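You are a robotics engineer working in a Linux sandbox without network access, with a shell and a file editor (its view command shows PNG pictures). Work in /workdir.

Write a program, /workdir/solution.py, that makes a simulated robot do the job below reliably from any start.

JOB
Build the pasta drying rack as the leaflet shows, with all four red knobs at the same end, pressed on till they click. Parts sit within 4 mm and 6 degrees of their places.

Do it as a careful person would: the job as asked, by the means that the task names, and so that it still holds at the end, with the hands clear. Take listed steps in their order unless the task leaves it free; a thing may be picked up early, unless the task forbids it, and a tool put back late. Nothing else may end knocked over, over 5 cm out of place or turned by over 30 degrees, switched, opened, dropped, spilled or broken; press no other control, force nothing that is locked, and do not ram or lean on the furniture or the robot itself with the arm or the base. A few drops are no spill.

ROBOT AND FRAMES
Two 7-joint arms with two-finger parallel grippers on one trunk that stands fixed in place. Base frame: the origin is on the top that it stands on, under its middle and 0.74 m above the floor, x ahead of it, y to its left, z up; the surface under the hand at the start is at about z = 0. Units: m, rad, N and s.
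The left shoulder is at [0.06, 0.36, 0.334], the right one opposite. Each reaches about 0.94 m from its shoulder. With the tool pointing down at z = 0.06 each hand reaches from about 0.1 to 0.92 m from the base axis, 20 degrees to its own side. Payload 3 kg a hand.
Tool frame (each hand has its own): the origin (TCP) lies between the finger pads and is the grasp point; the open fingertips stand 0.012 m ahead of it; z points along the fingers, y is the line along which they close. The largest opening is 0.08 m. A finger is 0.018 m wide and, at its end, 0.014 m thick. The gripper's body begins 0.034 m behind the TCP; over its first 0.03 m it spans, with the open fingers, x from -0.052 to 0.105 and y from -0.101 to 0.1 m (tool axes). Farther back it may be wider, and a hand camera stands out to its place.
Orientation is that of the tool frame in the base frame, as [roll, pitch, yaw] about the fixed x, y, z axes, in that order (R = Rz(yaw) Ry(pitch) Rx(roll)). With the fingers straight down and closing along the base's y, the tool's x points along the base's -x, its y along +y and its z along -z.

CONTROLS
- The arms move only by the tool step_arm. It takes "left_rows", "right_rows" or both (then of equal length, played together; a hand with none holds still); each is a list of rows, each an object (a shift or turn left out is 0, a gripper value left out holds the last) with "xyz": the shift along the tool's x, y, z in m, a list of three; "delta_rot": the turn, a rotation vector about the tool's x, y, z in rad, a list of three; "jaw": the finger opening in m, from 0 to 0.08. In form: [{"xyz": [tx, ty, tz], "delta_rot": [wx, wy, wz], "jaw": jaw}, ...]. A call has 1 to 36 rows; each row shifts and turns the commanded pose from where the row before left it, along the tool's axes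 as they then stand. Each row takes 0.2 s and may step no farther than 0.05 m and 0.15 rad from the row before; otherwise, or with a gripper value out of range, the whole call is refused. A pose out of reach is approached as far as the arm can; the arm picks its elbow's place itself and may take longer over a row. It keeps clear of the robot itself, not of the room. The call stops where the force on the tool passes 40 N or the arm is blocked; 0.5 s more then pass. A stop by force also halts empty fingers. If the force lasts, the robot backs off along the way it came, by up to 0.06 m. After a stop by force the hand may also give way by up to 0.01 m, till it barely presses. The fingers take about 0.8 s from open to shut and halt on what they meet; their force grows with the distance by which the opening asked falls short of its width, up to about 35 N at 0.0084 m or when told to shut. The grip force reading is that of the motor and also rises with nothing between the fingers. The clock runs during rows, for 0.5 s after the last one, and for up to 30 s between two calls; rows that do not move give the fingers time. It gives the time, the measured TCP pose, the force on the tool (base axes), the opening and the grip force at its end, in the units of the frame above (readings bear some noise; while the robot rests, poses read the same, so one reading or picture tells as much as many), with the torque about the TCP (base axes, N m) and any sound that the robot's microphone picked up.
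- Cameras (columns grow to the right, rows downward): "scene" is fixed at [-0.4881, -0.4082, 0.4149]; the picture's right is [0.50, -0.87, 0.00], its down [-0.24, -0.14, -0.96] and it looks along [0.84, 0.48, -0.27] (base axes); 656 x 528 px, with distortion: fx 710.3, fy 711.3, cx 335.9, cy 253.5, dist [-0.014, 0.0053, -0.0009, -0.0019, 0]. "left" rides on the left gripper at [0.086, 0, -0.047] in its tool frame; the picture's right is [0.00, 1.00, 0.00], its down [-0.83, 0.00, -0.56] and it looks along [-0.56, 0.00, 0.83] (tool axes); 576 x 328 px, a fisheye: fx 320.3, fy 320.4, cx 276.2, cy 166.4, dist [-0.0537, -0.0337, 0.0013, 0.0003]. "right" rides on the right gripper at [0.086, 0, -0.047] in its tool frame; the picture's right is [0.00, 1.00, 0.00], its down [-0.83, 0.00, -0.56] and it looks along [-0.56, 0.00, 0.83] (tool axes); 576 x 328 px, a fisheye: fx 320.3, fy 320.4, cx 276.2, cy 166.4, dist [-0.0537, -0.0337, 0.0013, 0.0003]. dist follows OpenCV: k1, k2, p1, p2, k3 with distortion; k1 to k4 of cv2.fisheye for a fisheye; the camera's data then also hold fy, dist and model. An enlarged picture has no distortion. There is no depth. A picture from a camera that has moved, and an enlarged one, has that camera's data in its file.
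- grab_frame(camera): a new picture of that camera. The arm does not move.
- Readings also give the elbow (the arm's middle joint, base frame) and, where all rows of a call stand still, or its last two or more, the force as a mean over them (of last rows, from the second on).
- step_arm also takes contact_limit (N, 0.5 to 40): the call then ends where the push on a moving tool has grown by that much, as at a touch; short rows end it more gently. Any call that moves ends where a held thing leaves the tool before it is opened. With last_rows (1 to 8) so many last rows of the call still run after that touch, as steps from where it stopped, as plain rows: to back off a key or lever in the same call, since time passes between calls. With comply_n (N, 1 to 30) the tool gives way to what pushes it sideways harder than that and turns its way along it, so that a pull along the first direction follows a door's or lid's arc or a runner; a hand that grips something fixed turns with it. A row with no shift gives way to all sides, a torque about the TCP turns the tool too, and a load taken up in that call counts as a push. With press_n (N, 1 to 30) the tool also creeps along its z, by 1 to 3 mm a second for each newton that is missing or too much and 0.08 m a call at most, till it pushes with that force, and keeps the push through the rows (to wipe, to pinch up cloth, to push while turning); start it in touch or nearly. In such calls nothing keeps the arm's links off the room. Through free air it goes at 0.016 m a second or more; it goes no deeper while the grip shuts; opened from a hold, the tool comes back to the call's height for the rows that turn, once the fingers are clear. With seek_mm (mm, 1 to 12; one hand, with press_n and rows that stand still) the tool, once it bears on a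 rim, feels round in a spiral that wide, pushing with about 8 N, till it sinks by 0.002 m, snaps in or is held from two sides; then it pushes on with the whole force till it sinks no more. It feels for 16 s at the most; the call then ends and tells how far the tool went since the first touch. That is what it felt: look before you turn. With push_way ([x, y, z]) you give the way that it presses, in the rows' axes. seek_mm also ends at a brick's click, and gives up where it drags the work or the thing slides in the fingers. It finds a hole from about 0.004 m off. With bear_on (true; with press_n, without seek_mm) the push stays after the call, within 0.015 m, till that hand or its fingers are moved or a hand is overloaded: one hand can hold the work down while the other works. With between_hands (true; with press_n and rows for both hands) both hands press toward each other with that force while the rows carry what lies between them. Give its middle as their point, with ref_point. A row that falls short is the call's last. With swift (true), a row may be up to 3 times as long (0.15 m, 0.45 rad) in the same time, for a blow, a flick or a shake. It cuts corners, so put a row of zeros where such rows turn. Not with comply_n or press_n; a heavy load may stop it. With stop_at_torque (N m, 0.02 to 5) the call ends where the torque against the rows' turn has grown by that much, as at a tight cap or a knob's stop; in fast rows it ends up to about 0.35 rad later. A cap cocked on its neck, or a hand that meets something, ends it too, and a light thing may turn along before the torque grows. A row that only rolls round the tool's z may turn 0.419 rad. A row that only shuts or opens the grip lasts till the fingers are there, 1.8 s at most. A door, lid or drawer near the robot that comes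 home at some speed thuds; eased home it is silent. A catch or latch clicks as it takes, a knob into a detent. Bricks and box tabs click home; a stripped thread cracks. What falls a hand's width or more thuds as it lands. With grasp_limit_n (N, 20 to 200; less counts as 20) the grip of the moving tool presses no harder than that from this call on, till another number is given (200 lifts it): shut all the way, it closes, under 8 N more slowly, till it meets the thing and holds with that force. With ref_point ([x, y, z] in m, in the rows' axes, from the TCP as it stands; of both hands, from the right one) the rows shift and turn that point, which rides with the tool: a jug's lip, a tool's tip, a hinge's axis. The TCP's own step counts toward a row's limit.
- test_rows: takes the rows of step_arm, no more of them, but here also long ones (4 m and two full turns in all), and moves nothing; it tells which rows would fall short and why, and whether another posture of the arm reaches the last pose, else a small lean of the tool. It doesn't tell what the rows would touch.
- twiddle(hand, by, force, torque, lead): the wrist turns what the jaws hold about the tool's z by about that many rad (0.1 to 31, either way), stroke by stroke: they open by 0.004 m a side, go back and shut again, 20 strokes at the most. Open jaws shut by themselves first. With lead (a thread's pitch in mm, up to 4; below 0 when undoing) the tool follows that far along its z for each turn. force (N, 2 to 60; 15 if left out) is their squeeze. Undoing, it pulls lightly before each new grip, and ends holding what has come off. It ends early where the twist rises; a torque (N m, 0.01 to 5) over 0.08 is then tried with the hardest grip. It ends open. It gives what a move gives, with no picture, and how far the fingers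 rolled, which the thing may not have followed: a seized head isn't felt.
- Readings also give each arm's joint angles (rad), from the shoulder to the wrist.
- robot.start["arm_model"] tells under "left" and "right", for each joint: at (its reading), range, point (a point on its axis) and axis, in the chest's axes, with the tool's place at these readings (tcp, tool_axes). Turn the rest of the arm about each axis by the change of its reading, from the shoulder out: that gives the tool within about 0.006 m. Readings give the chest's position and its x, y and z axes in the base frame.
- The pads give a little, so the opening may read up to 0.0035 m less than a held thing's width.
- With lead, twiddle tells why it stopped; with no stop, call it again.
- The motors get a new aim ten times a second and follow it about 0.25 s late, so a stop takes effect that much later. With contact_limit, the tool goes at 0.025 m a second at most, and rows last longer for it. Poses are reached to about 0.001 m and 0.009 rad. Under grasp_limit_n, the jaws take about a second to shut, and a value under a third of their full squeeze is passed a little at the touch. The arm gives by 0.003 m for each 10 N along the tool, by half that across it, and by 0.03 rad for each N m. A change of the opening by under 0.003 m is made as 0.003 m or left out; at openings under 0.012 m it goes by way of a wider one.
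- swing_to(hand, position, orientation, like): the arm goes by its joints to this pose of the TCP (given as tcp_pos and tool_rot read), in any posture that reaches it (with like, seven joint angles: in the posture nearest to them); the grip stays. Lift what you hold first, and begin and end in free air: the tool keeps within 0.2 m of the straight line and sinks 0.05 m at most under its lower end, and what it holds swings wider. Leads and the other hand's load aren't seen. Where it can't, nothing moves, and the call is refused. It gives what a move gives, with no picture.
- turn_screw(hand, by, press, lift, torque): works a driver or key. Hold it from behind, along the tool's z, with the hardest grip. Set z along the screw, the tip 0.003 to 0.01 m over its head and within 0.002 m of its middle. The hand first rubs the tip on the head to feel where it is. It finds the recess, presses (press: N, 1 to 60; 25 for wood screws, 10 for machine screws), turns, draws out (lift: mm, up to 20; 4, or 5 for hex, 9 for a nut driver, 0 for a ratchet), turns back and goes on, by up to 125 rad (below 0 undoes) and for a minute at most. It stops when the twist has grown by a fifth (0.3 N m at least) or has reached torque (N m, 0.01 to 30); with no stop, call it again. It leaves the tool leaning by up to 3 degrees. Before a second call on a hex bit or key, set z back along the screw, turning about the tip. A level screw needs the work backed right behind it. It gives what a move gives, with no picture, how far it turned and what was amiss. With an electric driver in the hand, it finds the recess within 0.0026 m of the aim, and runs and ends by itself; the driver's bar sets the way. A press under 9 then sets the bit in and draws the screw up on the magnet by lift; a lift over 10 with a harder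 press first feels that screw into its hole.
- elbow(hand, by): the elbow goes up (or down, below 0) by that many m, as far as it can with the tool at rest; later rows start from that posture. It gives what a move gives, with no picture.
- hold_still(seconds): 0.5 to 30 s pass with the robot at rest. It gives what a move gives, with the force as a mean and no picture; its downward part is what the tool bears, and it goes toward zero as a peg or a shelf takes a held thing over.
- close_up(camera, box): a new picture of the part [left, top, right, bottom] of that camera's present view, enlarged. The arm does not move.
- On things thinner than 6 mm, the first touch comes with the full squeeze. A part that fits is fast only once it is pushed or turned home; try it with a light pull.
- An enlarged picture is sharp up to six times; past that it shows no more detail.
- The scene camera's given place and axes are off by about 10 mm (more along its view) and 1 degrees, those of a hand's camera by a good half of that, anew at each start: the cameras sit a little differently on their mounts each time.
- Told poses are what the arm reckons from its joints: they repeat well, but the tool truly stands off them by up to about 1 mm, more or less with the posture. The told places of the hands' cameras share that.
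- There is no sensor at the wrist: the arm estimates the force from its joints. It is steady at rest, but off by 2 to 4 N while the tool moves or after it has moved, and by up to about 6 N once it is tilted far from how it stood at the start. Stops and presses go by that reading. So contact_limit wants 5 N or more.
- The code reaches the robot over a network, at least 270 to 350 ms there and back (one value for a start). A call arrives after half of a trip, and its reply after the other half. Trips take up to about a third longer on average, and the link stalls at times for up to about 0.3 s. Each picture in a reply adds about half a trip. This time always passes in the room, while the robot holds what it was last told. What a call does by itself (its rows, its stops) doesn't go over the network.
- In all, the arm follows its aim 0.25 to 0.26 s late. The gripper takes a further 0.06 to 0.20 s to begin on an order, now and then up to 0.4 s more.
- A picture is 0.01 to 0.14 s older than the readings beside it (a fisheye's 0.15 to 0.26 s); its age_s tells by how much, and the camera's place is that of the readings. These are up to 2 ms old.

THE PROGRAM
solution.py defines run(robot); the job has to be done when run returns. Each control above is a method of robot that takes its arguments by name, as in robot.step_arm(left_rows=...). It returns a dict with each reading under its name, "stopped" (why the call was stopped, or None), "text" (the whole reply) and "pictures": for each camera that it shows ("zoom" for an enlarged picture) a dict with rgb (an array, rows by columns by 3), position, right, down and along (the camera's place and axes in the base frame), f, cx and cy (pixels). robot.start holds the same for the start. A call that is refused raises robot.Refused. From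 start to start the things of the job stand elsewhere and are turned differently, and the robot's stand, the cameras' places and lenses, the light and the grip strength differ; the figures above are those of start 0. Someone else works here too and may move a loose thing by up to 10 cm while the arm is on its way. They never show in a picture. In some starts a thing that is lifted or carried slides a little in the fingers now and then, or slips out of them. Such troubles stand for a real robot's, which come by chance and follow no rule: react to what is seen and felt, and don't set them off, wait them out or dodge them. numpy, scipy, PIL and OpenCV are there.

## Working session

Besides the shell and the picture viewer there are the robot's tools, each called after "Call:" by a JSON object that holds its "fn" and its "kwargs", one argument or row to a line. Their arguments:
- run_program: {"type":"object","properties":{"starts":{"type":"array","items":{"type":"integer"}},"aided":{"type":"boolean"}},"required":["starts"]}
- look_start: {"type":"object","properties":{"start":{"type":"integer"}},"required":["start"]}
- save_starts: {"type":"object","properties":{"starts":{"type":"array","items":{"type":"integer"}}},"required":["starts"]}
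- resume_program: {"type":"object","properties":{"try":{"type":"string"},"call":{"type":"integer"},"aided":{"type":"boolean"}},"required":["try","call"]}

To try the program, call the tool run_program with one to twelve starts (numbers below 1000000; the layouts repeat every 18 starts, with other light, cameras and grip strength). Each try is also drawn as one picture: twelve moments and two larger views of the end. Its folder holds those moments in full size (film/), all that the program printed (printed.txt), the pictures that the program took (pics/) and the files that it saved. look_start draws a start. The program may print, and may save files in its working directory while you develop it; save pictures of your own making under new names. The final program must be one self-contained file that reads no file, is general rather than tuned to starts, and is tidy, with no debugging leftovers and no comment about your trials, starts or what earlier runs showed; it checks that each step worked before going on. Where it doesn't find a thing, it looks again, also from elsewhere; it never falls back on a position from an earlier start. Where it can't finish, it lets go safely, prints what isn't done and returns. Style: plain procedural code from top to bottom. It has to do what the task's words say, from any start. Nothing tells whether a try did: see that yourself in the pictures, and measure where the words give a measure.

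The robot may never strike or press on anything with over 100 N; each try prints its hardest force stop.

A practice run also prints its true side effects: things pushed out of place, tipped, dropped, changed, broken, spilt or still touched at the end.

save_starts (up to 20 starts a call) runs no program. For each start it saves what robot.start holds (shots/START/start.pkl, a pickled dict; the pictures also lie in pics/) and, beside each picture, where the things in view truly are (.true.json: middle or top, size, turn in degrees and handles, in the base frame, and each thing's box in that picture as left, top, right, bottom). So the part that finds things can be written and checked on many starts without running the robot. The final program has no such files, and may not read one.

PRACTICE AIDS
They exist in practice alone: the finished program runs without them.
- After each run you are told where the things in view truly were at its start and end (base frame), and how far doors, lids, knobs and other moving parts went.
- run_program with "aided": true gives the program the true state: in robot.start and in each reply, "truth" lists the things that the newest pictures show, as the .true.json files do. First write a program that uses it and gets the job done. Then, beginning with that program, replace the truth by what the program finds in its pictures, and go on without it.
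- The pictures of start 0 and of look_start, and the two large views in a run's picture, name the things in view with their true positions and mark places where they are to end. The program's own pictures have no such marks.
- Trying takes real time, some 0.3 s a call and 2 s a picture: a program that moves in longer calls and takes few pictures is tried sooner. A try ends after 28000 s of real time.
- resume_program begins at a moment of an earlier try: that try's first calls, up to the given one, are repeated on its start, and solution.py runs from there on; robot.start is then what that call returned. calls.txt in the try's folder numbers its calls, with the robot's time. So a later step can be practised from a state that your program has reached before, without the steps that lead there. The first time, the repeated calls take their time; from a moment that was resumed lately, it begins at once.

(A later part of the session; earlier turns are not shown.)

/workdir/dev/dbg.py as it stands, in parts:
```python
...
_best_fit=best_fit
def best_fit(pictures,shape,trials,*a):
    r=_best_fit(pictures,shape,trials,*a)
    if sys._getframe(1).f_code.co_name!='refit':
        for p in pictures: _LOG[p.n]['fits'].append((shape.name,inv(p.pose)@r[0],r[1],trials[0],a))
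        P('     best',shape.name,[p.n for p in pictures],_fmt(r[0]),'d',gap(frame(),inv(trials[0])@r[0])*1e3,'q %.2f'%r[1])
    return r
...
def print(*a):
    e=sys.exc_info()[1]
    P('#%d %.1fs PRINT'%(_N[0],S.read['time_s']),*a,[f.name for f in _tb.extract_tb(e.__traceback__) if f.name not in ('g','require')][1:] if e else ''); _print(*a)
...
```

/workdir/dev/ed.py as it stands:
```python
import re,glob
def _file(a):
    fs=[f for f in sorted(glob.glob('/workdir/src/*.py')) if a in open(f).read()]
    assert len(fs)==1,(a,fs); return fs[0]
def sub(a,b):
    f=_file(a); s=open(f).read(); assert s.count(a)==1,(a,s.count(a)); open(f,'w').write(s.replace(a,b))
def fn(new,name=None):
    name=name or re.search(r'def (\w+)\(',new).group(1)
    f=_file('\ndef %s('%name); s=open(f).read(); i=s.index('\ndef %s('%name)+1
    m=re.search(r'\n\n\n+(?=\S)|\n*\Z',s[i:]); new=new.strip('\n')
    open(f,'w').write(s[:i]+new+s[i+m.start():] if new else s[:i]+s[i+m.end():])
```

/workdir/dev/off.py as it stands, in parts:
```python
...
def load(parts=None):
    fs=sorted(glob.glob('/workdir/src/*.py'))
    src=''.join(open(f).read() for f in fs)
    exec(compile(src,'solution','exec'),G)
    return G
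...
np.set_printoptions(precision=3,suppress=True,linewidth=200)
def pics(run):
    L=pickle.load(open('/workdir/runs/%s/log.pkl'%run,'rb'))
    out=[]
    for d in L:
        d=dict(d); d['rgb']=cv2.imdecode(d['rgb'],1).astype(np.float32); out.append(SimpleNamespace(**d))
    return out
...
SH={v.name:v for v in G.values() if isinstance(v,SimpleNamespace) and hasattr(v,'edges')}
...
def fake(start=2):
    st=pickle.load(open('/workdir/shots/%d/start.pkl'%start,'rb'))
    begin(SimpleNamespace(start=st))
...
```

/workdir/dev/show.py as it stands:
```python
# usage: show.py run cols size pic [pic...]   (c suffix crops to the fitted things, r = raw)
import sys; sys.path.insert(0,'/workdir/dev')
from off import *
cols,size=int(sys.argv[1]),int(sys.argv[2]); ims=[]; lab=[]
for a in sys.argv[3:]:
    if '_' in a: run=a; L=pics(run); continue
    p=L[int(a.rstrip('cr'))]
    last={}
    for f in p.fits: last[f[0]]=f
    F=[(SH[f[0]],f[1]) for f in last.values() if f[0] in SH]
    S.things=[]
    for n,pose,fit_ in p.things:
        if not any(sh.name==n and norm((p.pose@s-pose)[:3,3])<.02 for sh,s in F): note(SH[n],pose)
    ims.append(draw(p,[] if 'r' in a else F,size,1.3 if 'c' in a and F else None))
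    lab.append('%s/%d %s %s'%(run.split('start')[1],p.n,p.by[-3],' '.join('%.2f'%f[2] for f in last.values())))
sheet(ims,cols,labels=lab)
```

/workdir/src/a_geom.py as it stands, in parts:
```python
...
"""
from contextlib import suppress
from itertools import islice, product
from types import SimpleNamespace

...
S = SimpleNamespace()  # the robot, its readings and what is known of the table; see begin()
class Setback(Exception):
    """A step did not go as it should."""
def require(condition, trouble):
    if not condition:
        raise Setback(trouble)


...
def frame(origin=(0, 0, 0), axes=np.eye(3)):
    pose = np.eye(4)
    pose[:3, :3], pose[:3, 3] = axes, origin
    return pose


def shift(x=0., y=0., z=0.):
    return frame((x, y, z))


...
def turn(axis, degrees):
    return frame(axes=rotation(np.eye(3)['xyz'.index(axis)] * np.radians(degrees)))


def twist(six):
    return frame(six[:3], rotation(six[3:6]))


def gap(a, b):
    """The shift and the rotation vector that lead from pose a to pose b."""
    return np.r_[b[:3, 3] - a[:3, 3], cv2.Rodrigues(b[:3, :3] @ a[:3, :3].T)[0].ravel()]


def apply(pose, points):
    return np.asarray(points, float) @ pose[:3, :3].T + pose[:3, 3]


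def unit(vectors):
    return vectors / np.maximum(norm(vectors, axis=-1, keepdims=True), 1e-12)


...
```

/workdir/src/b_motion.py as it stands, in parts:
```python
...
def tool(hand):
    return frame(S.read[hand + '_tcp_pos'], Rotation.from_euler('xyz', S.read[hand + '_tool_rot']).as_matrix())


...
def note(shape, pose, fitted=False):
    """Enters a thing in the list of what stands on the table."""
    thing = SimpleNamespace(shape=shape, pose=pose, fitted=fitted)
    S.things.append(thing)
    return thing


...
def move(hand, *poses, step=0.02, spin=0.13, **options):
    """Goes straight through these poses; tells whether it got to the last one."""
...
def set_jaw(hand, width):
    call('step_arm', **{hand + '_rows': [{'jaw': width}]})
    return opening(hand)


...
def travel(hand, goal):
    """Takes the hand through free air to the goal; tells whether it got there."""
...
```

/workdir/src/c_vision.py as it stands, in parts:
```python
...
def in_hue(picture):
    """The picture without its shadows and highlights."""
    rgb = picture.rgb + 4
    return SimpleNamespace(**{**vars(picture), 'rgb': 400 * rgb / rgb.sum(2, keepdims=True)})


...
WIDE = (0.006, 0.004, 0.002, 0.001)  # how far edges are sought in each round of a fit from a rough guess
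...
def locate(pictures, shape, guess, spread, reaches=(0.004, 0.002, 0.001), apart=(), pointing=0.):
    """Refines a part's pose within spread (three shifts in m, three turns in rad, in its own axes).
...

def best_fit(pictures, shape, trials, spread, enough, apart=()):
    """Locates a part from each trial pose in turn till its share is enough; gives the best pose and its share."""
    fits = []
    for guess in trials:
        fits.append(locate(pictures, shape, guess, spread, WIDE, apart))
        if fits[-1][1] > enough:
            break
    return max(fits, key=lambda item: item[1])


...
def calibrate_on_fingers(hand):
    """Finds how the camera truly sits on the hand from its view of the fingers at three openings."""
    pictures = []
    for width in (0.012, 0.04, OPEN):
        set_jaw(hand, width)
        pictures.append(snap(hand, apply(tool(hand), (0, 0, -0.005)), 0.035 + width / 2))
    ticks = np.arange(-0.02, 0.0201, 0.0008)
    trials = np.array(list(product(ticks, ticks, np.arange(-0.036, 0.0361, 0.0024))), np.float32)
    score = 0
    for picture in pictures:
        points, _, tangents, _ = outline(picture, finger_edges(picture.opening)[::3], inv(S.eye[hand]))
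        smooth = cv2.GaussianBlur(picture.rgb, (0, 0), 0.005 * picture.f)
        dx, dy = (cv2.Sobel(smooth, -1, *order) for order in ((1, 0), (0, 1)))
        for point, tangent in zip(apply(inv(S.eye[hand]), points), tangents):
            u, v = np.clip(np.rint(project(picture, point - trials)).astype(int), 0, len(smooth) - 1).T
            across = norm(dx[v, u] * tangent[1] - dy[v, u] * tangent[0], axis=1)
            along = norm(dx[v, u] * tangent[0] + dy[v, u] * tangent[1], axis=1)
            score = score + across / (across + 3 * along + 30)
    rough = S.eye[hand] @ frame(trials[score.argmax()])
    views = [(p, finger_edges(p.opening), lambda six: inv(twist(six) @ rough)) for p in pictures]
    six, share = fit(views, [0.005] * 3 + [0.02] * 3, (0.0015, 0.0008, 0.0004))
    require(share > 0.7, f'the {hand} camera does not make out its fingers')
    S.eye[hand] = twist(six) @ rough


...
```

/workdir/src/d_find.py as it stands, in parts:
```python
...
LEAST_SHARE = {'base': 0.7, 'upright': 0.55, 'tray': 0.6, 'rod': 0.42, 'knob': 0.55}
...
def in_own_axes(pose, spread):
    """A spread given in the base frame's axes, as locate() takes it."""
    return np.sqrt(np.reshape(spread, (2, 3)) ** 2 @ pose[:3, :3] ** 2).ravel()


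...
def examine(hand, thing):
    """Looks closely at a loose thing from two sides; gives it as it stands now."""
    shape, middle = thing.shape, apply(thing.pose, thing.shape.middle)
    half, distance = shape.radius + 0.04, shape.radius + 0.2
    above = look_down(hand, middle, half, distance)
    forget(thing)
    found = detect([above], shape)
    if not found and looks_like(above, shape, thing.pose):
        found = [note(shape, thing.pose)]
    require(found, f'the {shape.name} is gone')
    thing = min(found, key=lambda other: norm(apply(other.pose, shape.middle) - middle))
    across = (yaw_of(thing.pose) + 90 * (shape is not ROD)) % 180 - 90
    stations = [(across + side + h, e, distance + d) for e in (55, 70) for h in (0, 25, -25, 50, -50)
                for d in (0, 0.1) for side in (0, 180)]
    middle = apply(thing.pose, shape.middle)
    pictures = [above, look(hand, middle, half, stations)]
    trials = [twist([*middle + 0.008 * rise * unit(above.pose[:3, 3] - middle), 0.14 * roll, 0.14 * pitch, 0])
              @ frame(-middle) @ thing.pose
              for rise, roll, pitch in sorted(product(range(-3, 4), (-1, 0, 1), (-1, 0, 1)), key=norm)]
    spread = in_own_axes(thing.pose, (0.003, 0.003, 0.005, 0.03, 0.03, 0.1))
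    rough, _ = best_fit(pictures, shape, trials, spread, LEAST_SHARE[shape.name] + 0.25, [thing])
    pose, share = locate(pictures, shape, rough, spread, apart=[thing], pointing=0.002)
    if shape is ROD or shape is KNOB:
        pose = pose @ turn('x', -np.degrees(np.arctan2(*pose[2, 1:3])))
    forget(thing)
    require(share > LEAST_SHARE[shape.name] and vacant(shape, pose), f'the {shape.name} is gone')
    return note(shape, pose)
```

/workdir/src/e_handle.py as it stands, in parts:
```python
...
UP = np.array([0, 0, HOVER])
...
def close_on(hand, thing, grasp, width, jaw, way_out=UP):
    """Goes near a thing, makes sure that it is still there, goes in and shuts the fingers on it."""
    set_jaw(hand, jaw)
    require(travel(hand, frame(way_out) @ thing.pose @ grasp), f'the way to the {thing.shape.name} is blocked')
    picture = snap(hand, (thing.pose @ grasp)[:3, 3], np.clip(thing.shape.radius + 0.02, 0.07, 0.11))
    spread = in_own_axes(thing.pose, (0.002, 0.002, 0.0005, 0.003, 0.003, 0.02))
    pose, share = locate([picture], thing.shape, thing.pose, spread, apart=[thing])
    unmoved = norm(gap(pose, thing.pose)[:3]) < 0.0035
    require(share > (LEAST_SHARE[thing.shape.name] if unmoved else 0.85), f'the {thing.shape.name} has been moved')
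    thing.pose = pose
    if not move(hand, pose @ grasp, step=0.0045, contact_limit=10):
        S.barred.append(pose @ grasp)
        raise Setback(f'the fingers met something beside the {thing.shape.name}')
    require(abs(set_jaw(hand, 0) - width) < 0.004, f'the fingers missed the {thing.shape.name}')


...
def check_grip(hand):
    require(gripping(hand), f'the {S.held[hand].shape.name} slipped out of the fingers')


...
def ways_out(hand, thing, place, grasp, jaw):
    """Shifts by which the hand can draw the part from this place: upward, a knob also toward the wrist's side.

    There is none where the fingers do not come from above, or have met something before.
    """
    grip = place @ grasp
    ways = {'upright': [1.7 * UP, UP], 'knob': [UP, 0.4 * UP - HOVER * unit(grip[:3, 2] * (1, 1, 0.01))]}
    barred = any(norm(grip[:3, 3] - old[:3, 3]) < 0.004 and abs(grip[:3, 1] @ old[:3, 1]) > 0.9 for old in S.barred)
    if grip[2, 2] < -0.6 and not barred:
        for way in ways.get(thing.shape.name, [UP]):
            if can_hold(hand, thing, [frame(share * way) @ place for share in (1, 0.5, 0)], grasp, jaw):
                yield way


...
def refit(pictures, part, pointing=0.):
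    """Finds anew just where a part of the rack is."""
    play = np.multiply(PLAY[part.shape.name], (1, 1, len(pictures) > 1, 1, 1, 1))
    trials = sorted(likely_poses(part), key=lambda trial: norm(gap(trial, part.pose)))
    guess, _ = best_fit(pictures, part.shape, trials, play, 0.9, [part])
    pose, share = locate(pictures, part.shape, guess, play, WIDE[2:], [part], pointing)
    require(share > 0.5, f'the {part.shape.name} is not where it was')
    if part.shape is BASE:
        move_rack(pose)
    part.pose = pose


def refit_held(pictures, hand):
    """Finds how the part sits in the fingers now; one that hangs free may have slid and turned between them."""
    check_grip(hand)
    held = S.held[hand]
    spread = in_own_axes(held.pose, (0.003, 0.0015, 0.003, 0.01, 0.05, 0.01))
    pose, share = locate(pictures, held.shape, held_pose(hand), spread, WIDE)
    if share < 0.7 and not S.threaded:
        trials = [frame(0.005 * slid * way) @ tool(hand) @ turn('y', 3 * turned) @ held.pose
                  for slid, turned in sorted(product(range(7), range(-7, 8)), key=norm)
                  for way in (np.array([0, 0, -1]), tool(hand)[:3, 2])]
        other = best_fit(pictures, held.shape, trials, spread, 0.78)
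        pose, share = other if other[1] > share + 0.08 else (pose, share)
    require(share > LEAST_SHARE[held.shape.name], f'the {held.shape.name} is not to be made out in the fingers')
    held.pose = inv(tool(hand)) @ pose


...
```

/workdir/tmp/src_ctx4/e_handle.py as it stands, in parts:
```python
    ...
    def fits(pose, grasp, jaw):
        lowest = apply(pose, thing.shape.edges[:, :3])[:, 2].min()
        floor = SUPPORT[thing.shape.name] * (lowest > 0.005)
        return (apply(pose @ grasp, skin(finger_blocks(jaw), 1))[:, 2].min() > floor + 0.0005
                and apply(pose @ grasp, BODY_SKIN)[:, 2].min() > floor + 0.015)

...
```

```bash
cd /workdir && sed -i "s/require(share > 0.7, f'the {hand} camera/require(share > 0.8, f'the {hand} camera/" src/c_vision.py; grep -n -A1 "> pick \[[a-z]*,knob" runs/033_start121/trace.txt | cut -c1-200 | sed -n 1,24p; grep "locate knob \[[0-9]*\]" runs/033_start121/trace.txt | tail -5 | cut -c1-150
```

```text
185:#465 1018.1s > pick [left,knobT[292.6, -207.0, 20.3][0.0, 0.1, -85.3],[T[-0.0, 0.0, 7.5][180.0, -0.1, -0.0],0.021,0.029,[0.0, 0.0, 50.0],T[0.0, 0.0, 0.0][0.0, 0.0, 0.0]]]
186-     locate knob [105] T[292.7, -206.3, 20.3][0.0, 0.1, -85.1] d [-0.7  0.2  0.   0.   0.   3.1] q 0.98
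--
194:#489 1072.1s > pick [right,knobT[180.6, -0.6, 10.8][-0.0, 0.1, -90.1],[T[2.0, 0.0, 8.0][180.0, 0.0, -0.0],0.022,0.0265,[0.0, 0.0, 50.0],T[0.0, 0.0, 0.0][0.0, 0.0, 0.0]]]
195-     locate knob [108] T[180.6, -0.6, 10.8][0.0, 0.1, -90.2] d [-0.  -0.  -0.   0.   0.  -1.2] q 0.96
--
217:#538 1168.4s > pick [left,knobT[297.6, -266.8, 20.4][0.0, 0.0, -85.2],[T[-0.0, 0.0, 7.5][-180.0, 0.0, -90.0],0.021,0.029,[0.0, 0.0, 50.0],T[0.0, 0.0, 0.0][0.0, 0.0, 0.0]]]
218-     locate knob [115] T[296.5, -266.3, 20.4][-0.0, 0.0, -85.3] d [-0.6 -1.   0.  -0.  -0.  -0.6] q 0.67
--
226:#562 1221.7s > pick [right,knobT[182.4, -1.4, 10.9][0.0, 0.0, -90.9],[T[2.0, 0.0, 8.0][180.0, 0.0, -0.0],0.022,0.0265,[0.0, 0.0, 50.0],T[0.0, 0.0, 0.0][0.0, 0.0, 0.0]]]
227-     locate knob [118] T[182.4, -1.2, 10.9][0.0, 0.0, -90.9] d [-0.2  0.   0.   0.   0.  -0.6] q 0.96
--
252:#613 1328.4s > pick [left,knobT[232.5, -212.2, 20.4][-0.0, -0.2, -85.2],[T[0.0, 0.0, 7.5][179.8, 0.0, -90.0],0.021,0.029,[0.0, 0.0, 50.0],T[0.0, 0.0, 0.0][0.0, 0.0, 0.0]]]
253-     locate knob [125] T[232.1, -211.3, 20.4][-0.0, -0.2, -85.3] d [-0.9 -0.4  0.  -0.  -0.  -0.3] q 0.47
--
264:#643 1411.4s > pick [left,knobT[232.6, -211.9, 20.5][-0.0, -0.2, -85.2],[T[0.0, -0.0, 7.5][179.8, 0.0, -90.0],0.021,0.029,[0.0, 0.0, 50.0],T[0.0, 0.0, 0.0][0.0, 0.0, 0.0]]]
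265-     locate knob [134] T[231.8, -211.6, 20.5][0.0, -0.2, -85.2] d [-0.3 -0.7  0.  -0.   0.  -1.2] q 0.47
--
276:#673 1495.2s > pick [left,knobT[232.6, -211.9, 20.5][0.0, -0.1, -85.2],[T[0.0, -0.0, 7.5][179.9, 0.0, -90.0],0.021,0.029,[0.0, 0.0, 50.0],T[0.0, 0.0, 0.0][0.0, 0.0, 0.0]]]
277-     locate knob [143] T[232.3, -211.7, 20.5][0.0, -0.1, -85.2] d [-0.2 -0.3  0.  -0.   0.  -1.3] q 0.43
--
288:#703 1581.3s > pick [left,knobT[232.8, -212.1, 20.5][0.0, -0.1, -85.2],[T[0.0, -0.0, 7.5][179.9, 0.0, -90.0],0.021,0.029,[0.0, 0.0, 50.0],T[0.0, 0.0, 0.0][0.0, 0.0, 0.0]]]
289-     locate knob [152] T[232.0, -211.4, 20.5][-0.0, -0.1, -85.3] d [-0.7 -0.7  0.  -0.  -0.  -0.3] q 0.44
--
     locate knob [161] T[231.9, -211.4, 20.8][-0.0, -0.1, -85.3] d [-0.6 -0.5  0.  -0.   0.  -0.5] q 0.44
     locate knob [170] T[232.1, -211.4, 20.7][0.0, -0.1, -85.3] d [-0.6 -0.4  0.  -0.   0.  -0.7] q 0.46
     locate knob [179] T[231.8, -211.6, 20.3][-0.0, -0.1, -85.2] d [-0.5 -0.7  0.  -0.   0.  -1. ] q 0.49
     locate knob [188] T[232.2, -211.6, 20.5][-0.0, -0.1, -85.3] d [-0.4 -0.5  0.  -0.  -0.  -0.2] q 0.50
     locate knob [197] T[231.9, -211.6, 20.4][-0.0, -0.2, -85.2] d [-0.4 -0.8  0.  -0.  -0.  -0.8] q 0.50
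```

```bash
cd /workdir && python3 dev/show.py 3 400 033_start121 125r 125c 115c 105r 105c 197c
```

```text
(no output)
```

View /workdir/tmp/m.png

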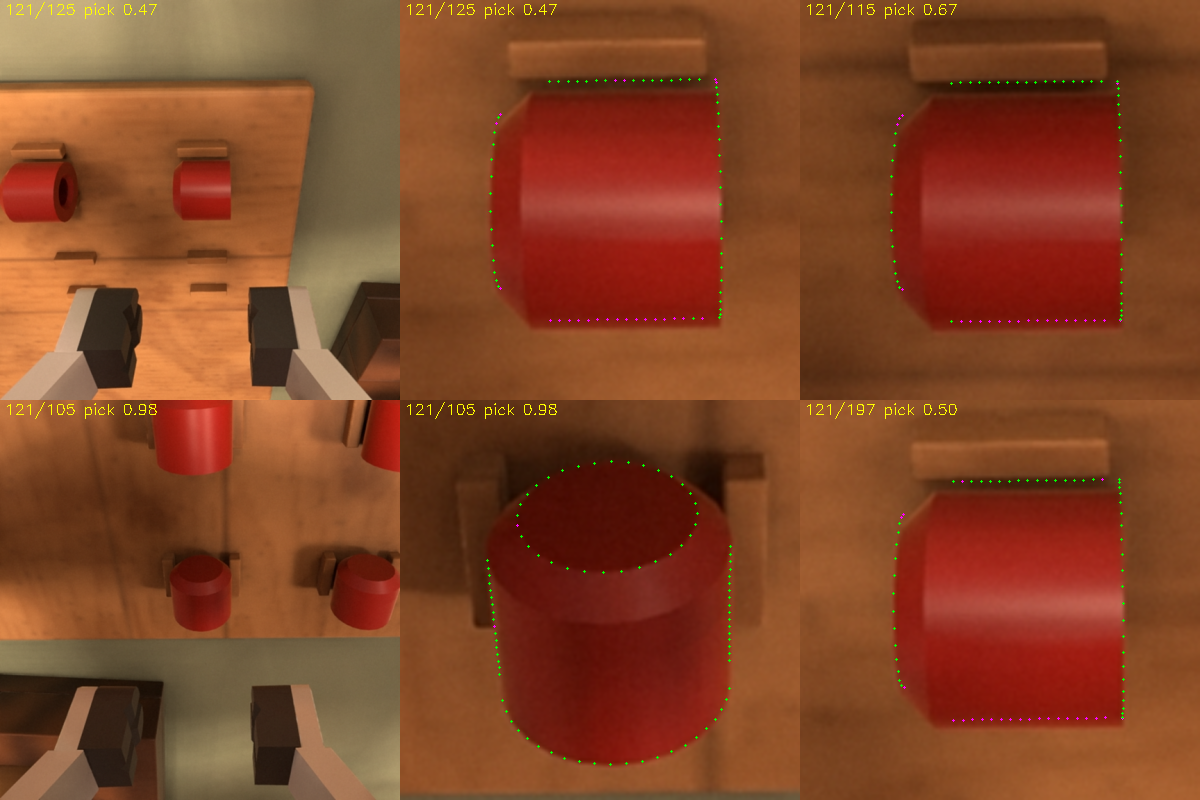

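```bash
cd /workdir && cat > dev/keep2.py <<'EOF'
# splits logs into files under 40 MB (data/log_RUN_k.pkl) so that they outlive a restart
import sys,glob,pickle,os
for f in sorted(sum((glob.glob('/workdir/runs/%s*/log.pkl'%a) for a in sys.argv[1:]),[])):
    run=f.split('/')[3]; L=pickle.load(open(f,'rb'))
    for k in range(0,len(L),50): pickle.dump(L[k:k+50],open('/workdir/data/log_%s_%02d.pkl'%(run,k//50),'wb'))
    os.remove(f)
EOF
python3 dev/keep2.py 033; python3 - <<'EOF'
s=open('/workdir/dev/off.py').read()
s=s.replace("""    L=pickle.load(open('/workdir/runs/%s/log.pkl'%run,'rb'))
    out=[]
    for d in L:
""","""    L=rawlog(run)
    out=[]
    for d in L:
        if by and by not in d['by']: continue
""").replace("def pics(run):","""def rawlog(run):
    return sum((pickle.load(open(f,'rb')) for f in glob.glob('/workdir/runs/%s/log.pkl'%run) or sorted(glob.glob('/workdir/data/log_%s_*.pkl'%run))),[])
def runs(prefix): return [f.split('/')[-1] for f in sorted(glob.glob('/workdir/runs/%s*'%prefix))]
def pics(run,by=None):""")
open('/workdir/dev/off.py','w').write(s)
EOF
du -sh data; cat > tmp/b.py <<'EOF'
import sys; sys.path.insert(0,'/workdir/dev')
from off import *
import collections
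fake(); R=collections.defaultdict(list)
for run in runs('033'):
    if '120' in run: continue
    for p in pics(run,'close_on'):
        n,_,q,guess,a=p.fits[0]; sh=SH[n]; S.things=[]
        for m,pose,f in p.things:
            if not np.allclose(pose,guess): note(SH[m],pose)
        spread=a[0]
        p0,q0=locate([p],sh,guess,spread)
        p1,q1=max([(p0,q0)]+[locate([p],sh,shift(x,y)@p0,spread,(0.0007,)) for x,y in product((0,-.001,.001),repeat=2)],key=lambda r:r[1])
        ph,_=locate([in_hue(p)] if not sh.glossy else [p],sh,guess,spread); p2,q2=locate([p],sh,ph,spread,(0.001,))
        R[n].append((q0,q1,q2,*[norm(gap(guess,x)[:3])*1e3 for x in (p0,p1,p2)],int(run.split('start')[1]),p.n))
for n,v in R.items():
    v=np.array(sorted(v)); print(n,len(v),'median',np.median(v,0)[:6]); print(np.round(v[:16 if n=='knob' else 5],2))
EOF
python3 tmp/b.py
```

```text
843M	data
base 17 median [0.993 0.995 0.989 0.781 0.995 0.8  ]
[[  0.57   0.6    0.57   1.45   1.84   1.66  97.    17.  ]
 [  0.6    0.61   0.58   1.46   1.26   1.68  97.    21.  ]
 [  0.66   0.68   0.68   2.25   2.23   2.76 107.    17.  ]
 [  0.77   0.82   0.59   2.43   2.64   1.91  97.    29.  ]
 [  0.92   0.98   0.98   0.65   0.41   0.42 102.    21.  ]]
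upright 26 median [0.965 0.977 0.958 0.254 0.337 0.263]
[[  0.87   0.9    0.86   0.34   0.57   0.36 100.    32.  ]
 [  0.88   0.89   0.9    0.22   0.2    0.22  96.    26.  ]
 [  0.88   0.92   0.89   0.85   0.97   0.92 107.    36.  ]
 [  0.89   0.93   0.93   0.35   0.35   0.36 100.    26.  ]
 [  0.92   0.92   0.91   0.14   0.1    0.14 100.   133.  ]]
tray 10 median [0.91  0.955 0.936 0.788 1.061 1.04 ]
[[  0.77   0.98   0.95   1.61   1.7    1.76 121.    38.  ]
 [  0.79   0.94   0.86   1.61   2.46   1.72 102.    42.  ]
 [  0.81   0.81   0.81   1.39   1.39   1.8   94.    38.  ]
 [  0.84   0.91   0.84   1.2    1.     1.37 105.    38.  ]
 [  0.9    1.     0.93   0.41   0.52   0.59 111.    38.  ]]
rod 85 median [0.792 0.848 0.806 0.504 0.727 0.601]
[[  0.56   0.7    0.65   1.96   2.7    2.34 121.    96.  ]
 [  0.58   0.82   0.7    0.87   1.91   1.16 121.    51.  ]
 [  0.59   0.67   0.65   0.85   1.44   0.95 100.    51.  ]
 [  0.6    0.8    0.62   0.34   1.64   0.25 105.    51.  ]
 [  0.64   0.74   0.66   0.31   0.49   0.31  94.    51.  ]]
knob 70 median [0.941 0.96  0.953 0.516 0.491 0.489]
[[  0.43   0.94   0.93   0.41   0.33   0.43 121.   143.  ]
 [  0.44   0.96   0.97   1.     0.69   0.72 121.   152.  ]
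 [  0.44   0.94   0.96   0.81   0.62   0.72 121.   161.  ]
 [  0.46   0.94   0.96   0.71   0.57   0.66 121.   170.  ]
 [  0.47   0.94   0.94   0.81   0.4    0.51 121.   134.  ]
 [  0.47   0.97   0.96   0.99   1.11   1.16 121.   125.  ]
 [  0.49   0.97   0.94   0.88   0.6    0.67 121.   179.  ]
 [  0.5    0.96   0.94   0.62   0.51   0.6  121.   188.  ]
 [  0.5    0.97   0.96   0.94   0.45   0.5  121.   197.  ]
 [  0.58   0.96   0.95   0.58   0.48   0.58 111.   125.  ]
 [  0.67   0.9    0.96   1.38   0.54   0.48 100.   115.  ]
 [  0.67   0.97   0.96   1.14   0.59   0.59 121.   115.  ]
 [  0.7    0.96   0.73   0.61   0.61   0.7  105.   133.  ]
 [  0.7    0.96   0.96   0.9    0.48   0.54 105.   143.  ]
 [  0.77   0.95   0.93   1.49   0.64   0.58 100.   125.  ]
 [  0.78   0.78   0.78   1.01   1.09   1.01 107.   135.  ]]
```

```bash
cd /workdir && sed -n 4,42p runs/033_start97/trace.txt | cut -c1-200; sed -n 5,19p runs/033_start107/trace.txt | cut -c1-200; python3 dev/show.py 3 400 033_start97 17 29 033_start107 17
```

```text
CHECKPOINT 32
#32 40.7s > set_base []
#32 40.7s > examine [right,baseT[255.9, 34.6, 31.3][0.1, 0.0, 0.4]]
     best base [14, 15] T[260.5, 34.0, 32.7][-0.3, 2.8, 0.6] d [ 1.4 -1.1  0.9 -5.1 50.2  4.8] q 0.72
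     locate base [14, 15] T[260.1, 34.3, 33.2][-0.0, 2.0, 0.1] d [ -0.4   0.3   0.5   4.6 -13.3 -10. ] q 0.74
  #36 79.3s examine  -> baseT[260.1, 34.3, 33.2][-0.0, 2.0, 0.1]
     locate base [17] T[261.5, 34.7, 33.4][-0.1, 2.0, -1.0] d [  1.4   0.4   0.2  -0.   -1.1 -17.8] q 0.57
#41 93.4s PRINT Setback: the base has been moved. ['set_base', 'close_on']
#43 96.0s > set_base []
#43 96.0s > examine [right,baseT[260.1, 34.3, 33.2][-0.0, 2.0, 0.1]]
     best base [18, 19] T[259.6, 34.4, 31.2][0.1, 0.5, 0.4] d [ 0.3 -0.1 -0.5  1.4  9.6 -0.7] q 0.76
     locate base [18, 19] T[260.1, 34.2, 33.2][0.1, 1.9, 0.1] d [ 0.5 -0.2  2.  -0.6 25.2 -4.6] q 0.74
  #47 104.8s examine  -> baseT[260.1, 34.2, 33.2][0.1, 1.9, 0.1]
     locate base [21] T[261.5, 34.6, 33.4][0.0, 1.8, -0.9] d [  1.4   0.3   0.3  -0.1  -1.1 -17. ] q 0.60
#52 118.6s PRINT Setback: the base has been moved. ['set_base', 'close_on']
#54 121.2s > set_base []
#54 121.2s > examine [right,baseT[260.1, 34.2, 33.2][0.1, 1.9, 0.1]]
     best base [22, 23] T[257.1, 34.4, 32.3][-0.3, -2.9, 0.6] d [ -2.1  -0.2   0.5  -4.9 -49.4   4.5] q 0.73
     locate base [22, 23] T[257.2, 34.2, 32.6][-0.1, -0.1, 0.4] d [ 0.1 -0.2  0.3  2.1 48.6 -4.4] q 0.95
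  #58 129.9s examine  -> baseT[257.2, 34.2, 32.6][-0.1, -0.1, 0.4]
     locate base [25] T[257.3, 34.1, 32.3][-0.1, -0.3, 0.4] d [ 0.2 -0.1 -0.4  0.  -3.1  1.2] q 0.99
     #67 157.7s step_arm ['stopped in row 21 (right hand): the held thing left the tool'] r F[-0.2  0.7  0.1] M[-0.07, -0.06, -0.02] p[340.4, 71.8, 60.5] w0.0
  #67 157.7s move [right,T[380.0, 70.0, 60.3][180.0, 0.0, 90.0]] -> False
#69 161.4s PRINT Setback: the base did not follow the hand. ['set_base']
#71 163.5s > set_base []
#71 163.5s > examine [right,baseT[341.1, 71.9, 32.0][0.0, 0.0, -32.1]]
     best base [26, 27] T[342.0, 72.9, 33.1][1.2, 0.6, 154.8] d [-0.1  1.3  1.5 21.5 11.   2.1] q 0.81
     locate base [26, 27] T[342.1, 73.5, 32.3][0.2, 0.4, 154.8] d [  0.1  -0.6  -0.8 -16.8  -3.7   0. ] q 0.99
  #75 170.8s examine  -> baseT[342.1, 73.5, 32.3][0.2, 0.4, 154.8]
     locate base [29] T[339.8, 73.3, 32.9][0.2, 0.2, 154.4] d [ 2.   1.1  0.7  0.3 -2.9 -6.8] q 0.77
  #100 226.7s set_base  -> None
CHECKPOINT 100
#100 226.7s > fit_upright [-0.09]
#101 231.2s > examine [right,uprightT[323.2, -249.0, 158.5][0.2, 0.1, -93.0]]
     best upright [36, 37] T[321.1, -249.4, 160.2][-0.0, 0.1, -92.9] d [-0.   0.1 -0.1 -0.2  1.  -0.1] q 0.97
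     locate upright [36, 37] T[321.1, -249.4, 160.3][-0.0, 0.1, -92.9] d [ 0.  -0.   0.1 -0.   0.7 -0. ] q 0.98
  #105 242.2s examine  -> uprightT[321.1, -249.4, 160.3][-0.0, 0.1, -92.9]
#105 242.2s > pick [right,uprightT[321.1, -249.4, 160.3][-0.0, 0.1, -92.9],[T[0.0, 0.0, -9.0][-180.0, -10.0, -90.0],0.012,0.034,[0.0, 0.0, 85.0],T[0.0, 0.0, 0.0][0.0, 0.0, 0.0]]]
     locate upright [38] T[321.0, -249.5, 160.3][-0.0, 0.1, -92.8] d [ 0.1 -0.1  0.   0.1  0.   0.8] q 0.99
#32 41.2s > set_base []
#32 41.2s > examine [right,baseT[213.9, 112.9, 31.8][-0.0, -0.1, 164.5]]
     best base [14, 15] T[218.9, 112.4, 32.4][1.3, -2.1, 164.2] d [ -1.1  -0.    0.7  22.6 -37.1  -1.3] q 0.74
     locate base [14, 15] T[218.7, 112.4, 32.9][0.4, -1.6, 164.2] d [  0.2   0.1   0.4 -15.8   9.   -0.9] q 0.74
  #36 80.2s examine  -> baseT[218.7, 112.4, 32.9][0.4, -1.6, 164.2]
     locate base [17] T[220.4, 110.9, 32.4][0.4, -1.5, 165.0] d [-2.   1.  -0.4  0.1  1.5 14.3] q 0.66
#41 94.6s PRINT Setback: the base has been moved. ['set_base', 'close_on']
#43 97.3s > set_base []
#43 97.3s > examine [right,baseT[218.7, 112.4, 32.9][0.4, -1.6, 164.2]]
     best base [18, 19] T[218.2, 112.4, 31.7][1.0, -2.4, 164.1] d [ -1.4  -0.2   0.3  17.3 -42.2  -4.4] q 0.76
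     locate base [18, 19] T[217.2, 112.7, 32.6][0.2, -0.9, 164.3] d [  1.1   0.    0.8 -14.4  25.4   3.4] q 0.76
  #47 107.2s examine  -> baseT[217.2, 112.7, 32.6][0.2, -0.9, 164.3]
     locate base [21] T[216.4, 112.0, 32.0][0.2, -0.7, 164.4] d [ 0.6  0.9 -0.6  0.1  3.4  1.6] q 0.98
  #73 166.8s set_base  -> None
CHECKPOINT 73
```

View /workdir/tmp/m.png

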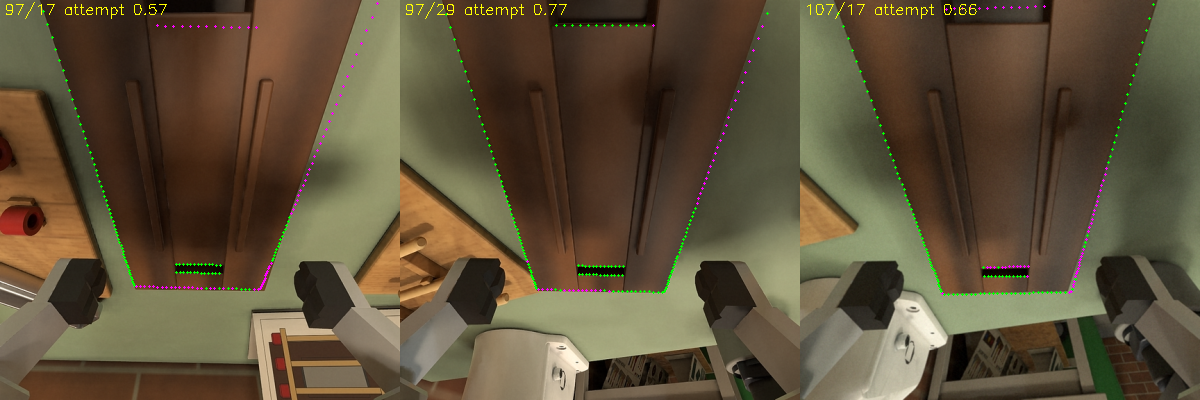

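```bash
cd /workdir && cat > tmp/e4.py <<'EOF'
import sys; sys.path.insert(0,'/workdir/dev')
from ed import *
sub("from contextlib import suppress\n","from contextlib import suppress\nfrom copy import copy\n")
sub("def best_fit(pictures, shape, trials, spread, enough, apart=()):","def best_fit(pictures, shape, trials, spread, enough, apart=(), pointing=0., reaches=WIDE):")
sub("fits.append(locate(pictures, shape, guess, spread, WIDE, apart))","fits.append(locate(list(map(copy, pictures)), shape, guess, spread, reaches, apart, pointing))")
sub('''    rough, _ = best_fit(pictures, shape, trials, spread, LEAST_SHARE[shape.name] + 0.25, [thing])
    pose, share = locate(pictures, shape, rough, spread, apart=[thing], pointing=0.002)
''','''    pointing = 0.002 if S.rack else 0.006  # the cameras' tilt is well known only once the base is set
    rough, _ = best_fit(pictures, shape, trials, spread, LEAST_SHARE[shape.name] + 0.25, [thing], pointing)
    pose, share = locate(pictures, shape, rough, spread, WIDE, [thing], pointing)
''')
sub('''    pose, share = locate([picture], thing.shape, thing.pose, spread, apart=[thing])
''','''    rough, _ = locate([picture], thing.shape, thing.pose, spread, apart=[thing])
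    trials = [shift(x, y) @ rough for x, y in product((0, -0.001, 0.001), repeat=2)]
    pose, share = best_fit([picture], thing.shape, trials, spread, 0.9, [thing], reaches=[0.0007])
''')
sub('''    require(share > (LEAST_SHARE[thing.shape.name] if unmoved else 0.85), f'the {thing.shape.name} has been moved')
    thing.pose = pose
    if not move(hand, pose @ grasp, step=0.0045, contact_limit=10):
        S.barred.append(pose @ grasp)
        raise Setback(f'the fingers met something beside the {thing.shape.name}')
    require(abs(set_jaw(hand, 0) - width) < 0.004, f'the fingers missed the {thing.shape.name}')
''','''    require(share > (LEAST_SHARE[name] if unmoved else 0.85), f'the {name} has been moved')
    thing.pose = pose
    require(move(hand, pose @ grasp, step=0.0045, contact_limit=10), f'the fingers met something beside the {name}')
    require(abs(set_jaw(hand, 0) - width) < 0.004, f'the fingers missed the {name}')
    S.barred.pop()
''')
sub('''    set_jaw(hand, jaw)
    require(travel(hand, frame(way_out) @ thing.pose @ grasp), f'the way to the {thing.shape.name} is blocked')
''','''    name = thing.shape.name
    S.barred.append(thing.pose @ grasp)  # a grasp that fails stays on this list, so that another one is tried
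    set_jaw(hand, jaw)
    require(travel(hand, frame(way_out) @ thing.pose @ grasp), f'the way to the {name} is blocked')
''')
sub("There is none where the fingers do not come from above, or have met something before.","There is none where the fingers do not come from above, or where this grasp has failed before.")
EOF
python3 tmp/e4.py; sed -i 's/^def best_fit(pictures,shape,trials,\*a):/def best_fit(pictures,shape,trials,*a,**k):/; s/r=_best_fit(pictures,shape,trials,\*a)/r=_best_fit(pictures,shape,trials,*a,**k)/' dev/dbg.py; cat > tmp/b.py <<'EOF'
import sys; sys.path.insert(0,'/workdir/dev')
from off import *
import collections
fake(); R=collections.defaultdict(list)
NM={'base':'rack base','upright':'rack upright','tray':'tray','rod':'drying rod','knob':'knob'}
for run in runs('033'):
    if '120' in run: continue
    L=pics(run,'examine')
    for a,b in zip(L,L[1:]):
        if not(a.fits and b.fits and a.fits[0][2]==b.fits[0][2]): continue
        n,_,q,guess,args=a.fits[0]; sh=SH[n]; S.things=[]
        for m,pose,f in b.things:
            if not np.allclose(pose,guess): note(SH[m],pose)
        middle=apply(guess,sh.middle)
        trials = [twist([*middle + 0.008 * rise * unit(a.pose[:3, 3] - middle), 0.14 * roll, 0.14 * pitch, 0]) @ frame(-middle) @ guess for rise, roll, pitch in sorted(product(range(-3, 4), (-1, 0, 1), (-1, 0, 1)), key=norm)]
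        pt=.006 if n=='base' else .002
        rough,_=best_fit([a,b],sh,trials,args[0],args[1],(),pt); pose,q1=locate([a,b],sh,rough,args[0],WIDE,(),pt)
        R[n].append((a.fits[-1][2],q1,*(gap(a.fits[-1][3],pose)*1e3),np.degrees(np.arccos(pose[2,2])),int(run.split('start')[1]),a.n))
for n,v in R.items():
    v=np.array(sorted(v,key=lambda r:min(r[:2]))); print(n,len(v),'median',np.median(v,0)[:2],'max',abs(v[:,2:8]).max(0)); print(np.round(v[:7 if n=='base' else 3],2))
EOF
python3 tmp/b.py
```

```text
base 17 median [0.977 0.978] max [ 3.245  0.66   2.377 25.915 50.126  4.985]
[[  0.74   0.97  -3.25   0.14  -0.8    6.59 -48.84  -4.99   0.09  97.    14.  ]
 [  0.74   0.96  -3.05   0.34  -0.73  12.07 -44.05   3.02   0.14 107.    14.  ]
 [  0.74   0.97  -2.36  -0.49   0.67  -0.99  -8.75   0.82   0.05  97.    18.  ]
 [  0.76   0.98  -2.5    0.39  -0.02   6.77 -46.09   4.84   0.11 107.    18.  ]
 [  0.95   0.95  -0.01  -0.18  -0.07  -2.28   1.42   0.01   0.01  98.    14.  ]
 [  0.95   0.96   0.12  -0.37  -0.34   4.62  50.13  -4.29   0.06  97.    22.  ]
 [  0.96   0.96  -0.19   0.03   0.22  -0.81   1.54   0.06   0.21 102.    18.  ]]
upright 29 median [0.951 0.95 ] max [0.165 0.078 0.337 2.322 5.981 0.94 ]
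[[  0.91   0.91  -0.05  -0.01   0.03   0.25   0.18   0.09   0.1  110.    28.  ]
 [  0.91   0.91  -0.03   0.02   0.13  -0.85   0.09  -0.06   0.06 102.    34.  ]
 [  0.92   0.92  -0.01   0.02   0.08  -0.32   0.04  -0.02   0.21 100.    30.  ]]
tray 10 median [0.98  0.978] max [ 0.256  0.14   0.573  5.788 13.133  3.053]
[[  0.89   0.89  -0.03  -0.03   0.21  -1.09  -0.35  -0.15   0.37  94.    36.  ]
 [  0.89   0.89  -0.     0.14   0.57   4.96   0.13  -3.05   1.53 105.    36.  ]
 [  0.9    0.9   -0.07  -0.04  -0.52   0.58  -0.11  -1.92   0.12 121.    36.  ]]
rod 44 median [0.785 0.785] max [  0.242   1.355   0.797  15.55  139.911   2.14 ]
[[  0.67   0.66  -0.24  -1.12  -0.67   3.29  -0.09  -2.14   0.2  121.    85.  ]
 [  0.72   0.67   0.06  -1.35  -0.43   0.74   0.11  -0.42   0.3  111.    85.  ]
 [  0.7    0.68  -0.04   0.22  -0.06  -2.83 139.91  -0.17   0.05  94.    71.  ]]
knob 70 median [0.872 0.872] max [  0.263   0.532   3.403  71.904 143.038  17.716]
[[  0.62   0.62   0.18   0.53  -1.01  71.9    4.82   8.83   8.03 107.   133.  ]
 [  0.7    0.72   0.04  -0.05   3.4  -24.03   1.79  -3.71   8.26 107.   123.  ]
 [  0.75   0.75  -0.01   0.05   0.89 -19.39   1.67  -3.61   8.14 107.   113.  ]]
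```

```bash
cd /workdir && sed -n 18,60p runs/033_start110/trace.txt | cut -c1-230
```

```text
  #53 112.0s examine  -> baseT[237.7, -3.8, 32.1][-0.1, -0.5, 50.8]
     locate base [21] T[236.5, -3.9, 31.8][-0.1, -0.5, 50.9] d [-0.9  0.9 -0.3  0.1  1.2  0.9] q 1.00
  #78 168.9s set_base  -> None
CHECKPOINT 78
#78 168.9s > fit_upright [-0.09]
#79 173.8s > examine [right,uprightT[312.3, -426.4, 159.4][0.2, -0.0, -94.8]]
     best upright [28, 29] T[309.9, -426.9, 160.0][-0.0, 0.1, -94.6] d [-0.   0.2  0.2 -0.5  1.3 -0. ] q 0.91
     locate upright [28, 29] T[309.8, -426.9, 160.0][-0.0, 0.1, -94.6] d [ 0.  -0.   0.  -0.2  0.2  0.1] q 0.91
  #83 184.8s examine  -> uprightT[309.8, -426.9, 160.0][-0.0, 0.1, -94.6]
#83 184.8s > pick [right,uprightT[309.8, -426.9, 160.0][-0.0, 0.1, -94.6],[T[0.0, 0.0, -7.4][-180.0, -15.0, -90.0],0.012,0.034,[0.0, 0.0, 85.0],T[0.0, 0.0, 0.0][0.0, 0.0, 0.0]]]
     locate upright [30] T[309.5, -427.1, 160.1][-0.0, 0.1, -94.6] d [ 0.2 -0.4  0.   0.1 -0.3  0.6] q 0.96
  #89 201.2s pick  -> None
     #92 207.7s swing_to ['heard: thud', 'stopped (right hand): the held thing left the tool'] r F[ 0.9  0.2 -1.2] M[-0.24, 0.05, 0.17] p[446.5, -46.2, 277.2] w0.0
  #92 207.7s swing [right,2] -> False
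  #92 207.7s swing [right,[951.5, 312.9, -4.8, 1969.2, 248.0, 1029.4, 801.2]] -> False
  #92 207.7s travel [right,T[369.8, 125.5, 205.2][-179.9, -15.0, 180.0]] -> False
#92 207.7s PRINT Setback: the upright slipped out of the fingers. ['fit_upright', 'carry', 'check_grip']
#94 209.8s > find_rack []
   inspect 34 b[369.8, 35.3, 31.7]0.93
  #106 242.0s find_rack  -> None
#106 242.0s > fit_upright [-0.09]
#106 242.0s > survey [upright]
  #116 260.7s survey  -> None
#116 260.7s > examine [right,uprightT[425.2, 116.2, 42.0][-104.8, -90.0, 56.7]]
     best upright [39, 40] T[423.9, 115.9, 39.9][-49.6, -72.3, -0.5] d [ -1.9  -1.    1.1  34.6 195.4 237.7] q 0.97
     locate upright [39, 40] T[423.9, 116.0, 40.3][-49.3, -72.0, -0.8] d [ 0.3 -0.   0.1 -0.5  5.4  3.5] q 0.98
  #120 300.1s examine  -> uprightT[423.9, 116.0, 40.3][-49.3, -72.0, -0.8]
#122 306.4s PRINT Setback: the upright lies where it cannot be taken. ['fit_upright', 'fetch', 'rehandle']
#124 309.2s > find_rack []
   inspect 44 b[369.9, 35.3, 31.7]0.96
  #135 339.1s find_rack  -> None
#135 339.1s > fit_upright [-0.09]
#135 339.1s > examine [right,uprightT[423.9, 116.0, 40.3][-49.3, -72.0, -0.8]]
     best upright [45, 46] T[424.0, 116.0, 40.3][-49.3, -71.9, -0.9] d [ 0.1  0.  -0.   0.   0.8  0.9] q 0.98
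     locate upright [45, 46] T[424.0, 116.0, 40.2][-49.4, -71.9, -0.8] d [-0.2  0.  -0.1  0.  -0.3 -0.2] q 0.98
  #139 349.4s examine  -> uprightT[424.0, 116.0, 40.2][-49.4, -71.9, -0.8]
#141 356.2s PRINT Setback: the upright lies where it cannot be taken. ['fit_upright', 'fetch', 'rehandle']
#143 358.9s > find_rack []
   inspect 50 b[369.8, 35.4, 31.7]0.96
  #154 389.2s find_rack  -> None
#154 389.2s > fit_upright [-0.09]
#154 389.2s > examine [right,uprightT[424.0, 116.0, 40.2][-49.4, -71.9, -0.8]]
     best upright [51, 52] T[423.9, 116.0, 40.4][-49.3, -71.9, -0.9] d [ 0.2 -0.   0.1  0.1  0.3 -0.2] q 0.98
```

```bash
cd /workdir && cat > tmp/e5.py <<'EOF'
import sys; sys.path.insert(0,'/workdir/dev')
from ed import *
fn('''
def best_fit(pictures, shape, trials, spread, enough, favour=0., reaches=WIDE, **options):
    """Locates a part from each trial pose in turn till its share is enough; gives the best pose and its share.

    The first trial's fit stands unless another one is better by more than favour.
    """
    fits = []
    for guess in trials:
        fits.append(locate(list(map(copy, pictures)), shape, guess, spread, reaches, **options))
        if fits[-1][1] > enough:
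            break
    return max(fits, key=lambda item: item[1] + favour * (item is fits[0]))
''')
sub("LEAST_SHARE[shape.name] + 0.25, [thing], pointing)","0.8, 0.08, apart=[thing], pointing=pointing)")
sub("trials, spread, 0.9, [thing], reaches=[0.0007])","trials, spread, 0.9, reaches=[0.0007], apart=[thing])")
sub("trials, play, 0.9, [part])","trials, play, 0.9, apart=[part])")
fn('''
def refit_held(pictures, hand):
    """Finds how the part sits in the fingers now; one that hangs free may have slid and turned between them."""
    check_grip(hand)
    held = S.held[hand]
    trials = [frame(0.005 * slid * way) @ tool(hand) @ turn('y', 3 * turned) @ held.pose
              for slid, turned in sorted(product(range(7), range(-7, 8)), key=norm)
              for way in (unit(-UP), tool(hand)[:3, 2])]
    spread = in_own_axes(held.pose, (0.003, 0.0015, 0.003, 0.01, 0.05, 0.01))
    pose, share = best_fit(pictures, held.shape, trials[:1] if S.threaded else trials, spread, 0.72, 0.08)
    require(share > LEAST_SHARE[held.shape.name], f'the {held.shape.name} is not to be made out in the fingers')
    held.pose = inv(tool(hand)) @ pose
''')
EOF
python3 tmp/e5.py; grep -n "best_fit(" src/*.py | cut -c1-160; python3 dev/show.py 3 400 033_start110 38r 39 40
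```

```text
src/c_vision.py:171:def best_fit(pictures, shape, trials, spread, enough, favour=0., reaches=WIDE, **options):
src/d_find.py:211:    rough, _ = best_fit(pictures, shape, trials, spread, 0.8, 0.08, apart=[thing], pointing=pointing)
src/e_handle.py:37:    pose, share = best_fit([picture], thing.shape, trials, spread, 0.9, reaches=[0.0007], apart=[thing])
src/e_handle.py:267:    guess, _ = best_fit(pictures, part.shape, trials, play, 0.9, apart=[part])
src/e_handle.py:283:    pose, share = best_fit(pictures, held.shape, trials[:1] if S.threaded else trials, spread, 0.72, 0.08)
src/g_upright.py:161:    aimed, _ = best_fit(pictures, ROD, trials, spread, 0.7)
src/g_upright.py:162:    rod.pose, share = best_fit(pictures, ROD, [aimed @ shift(0.005 * n) for n in range(-4, 5)], spread, 1)
```

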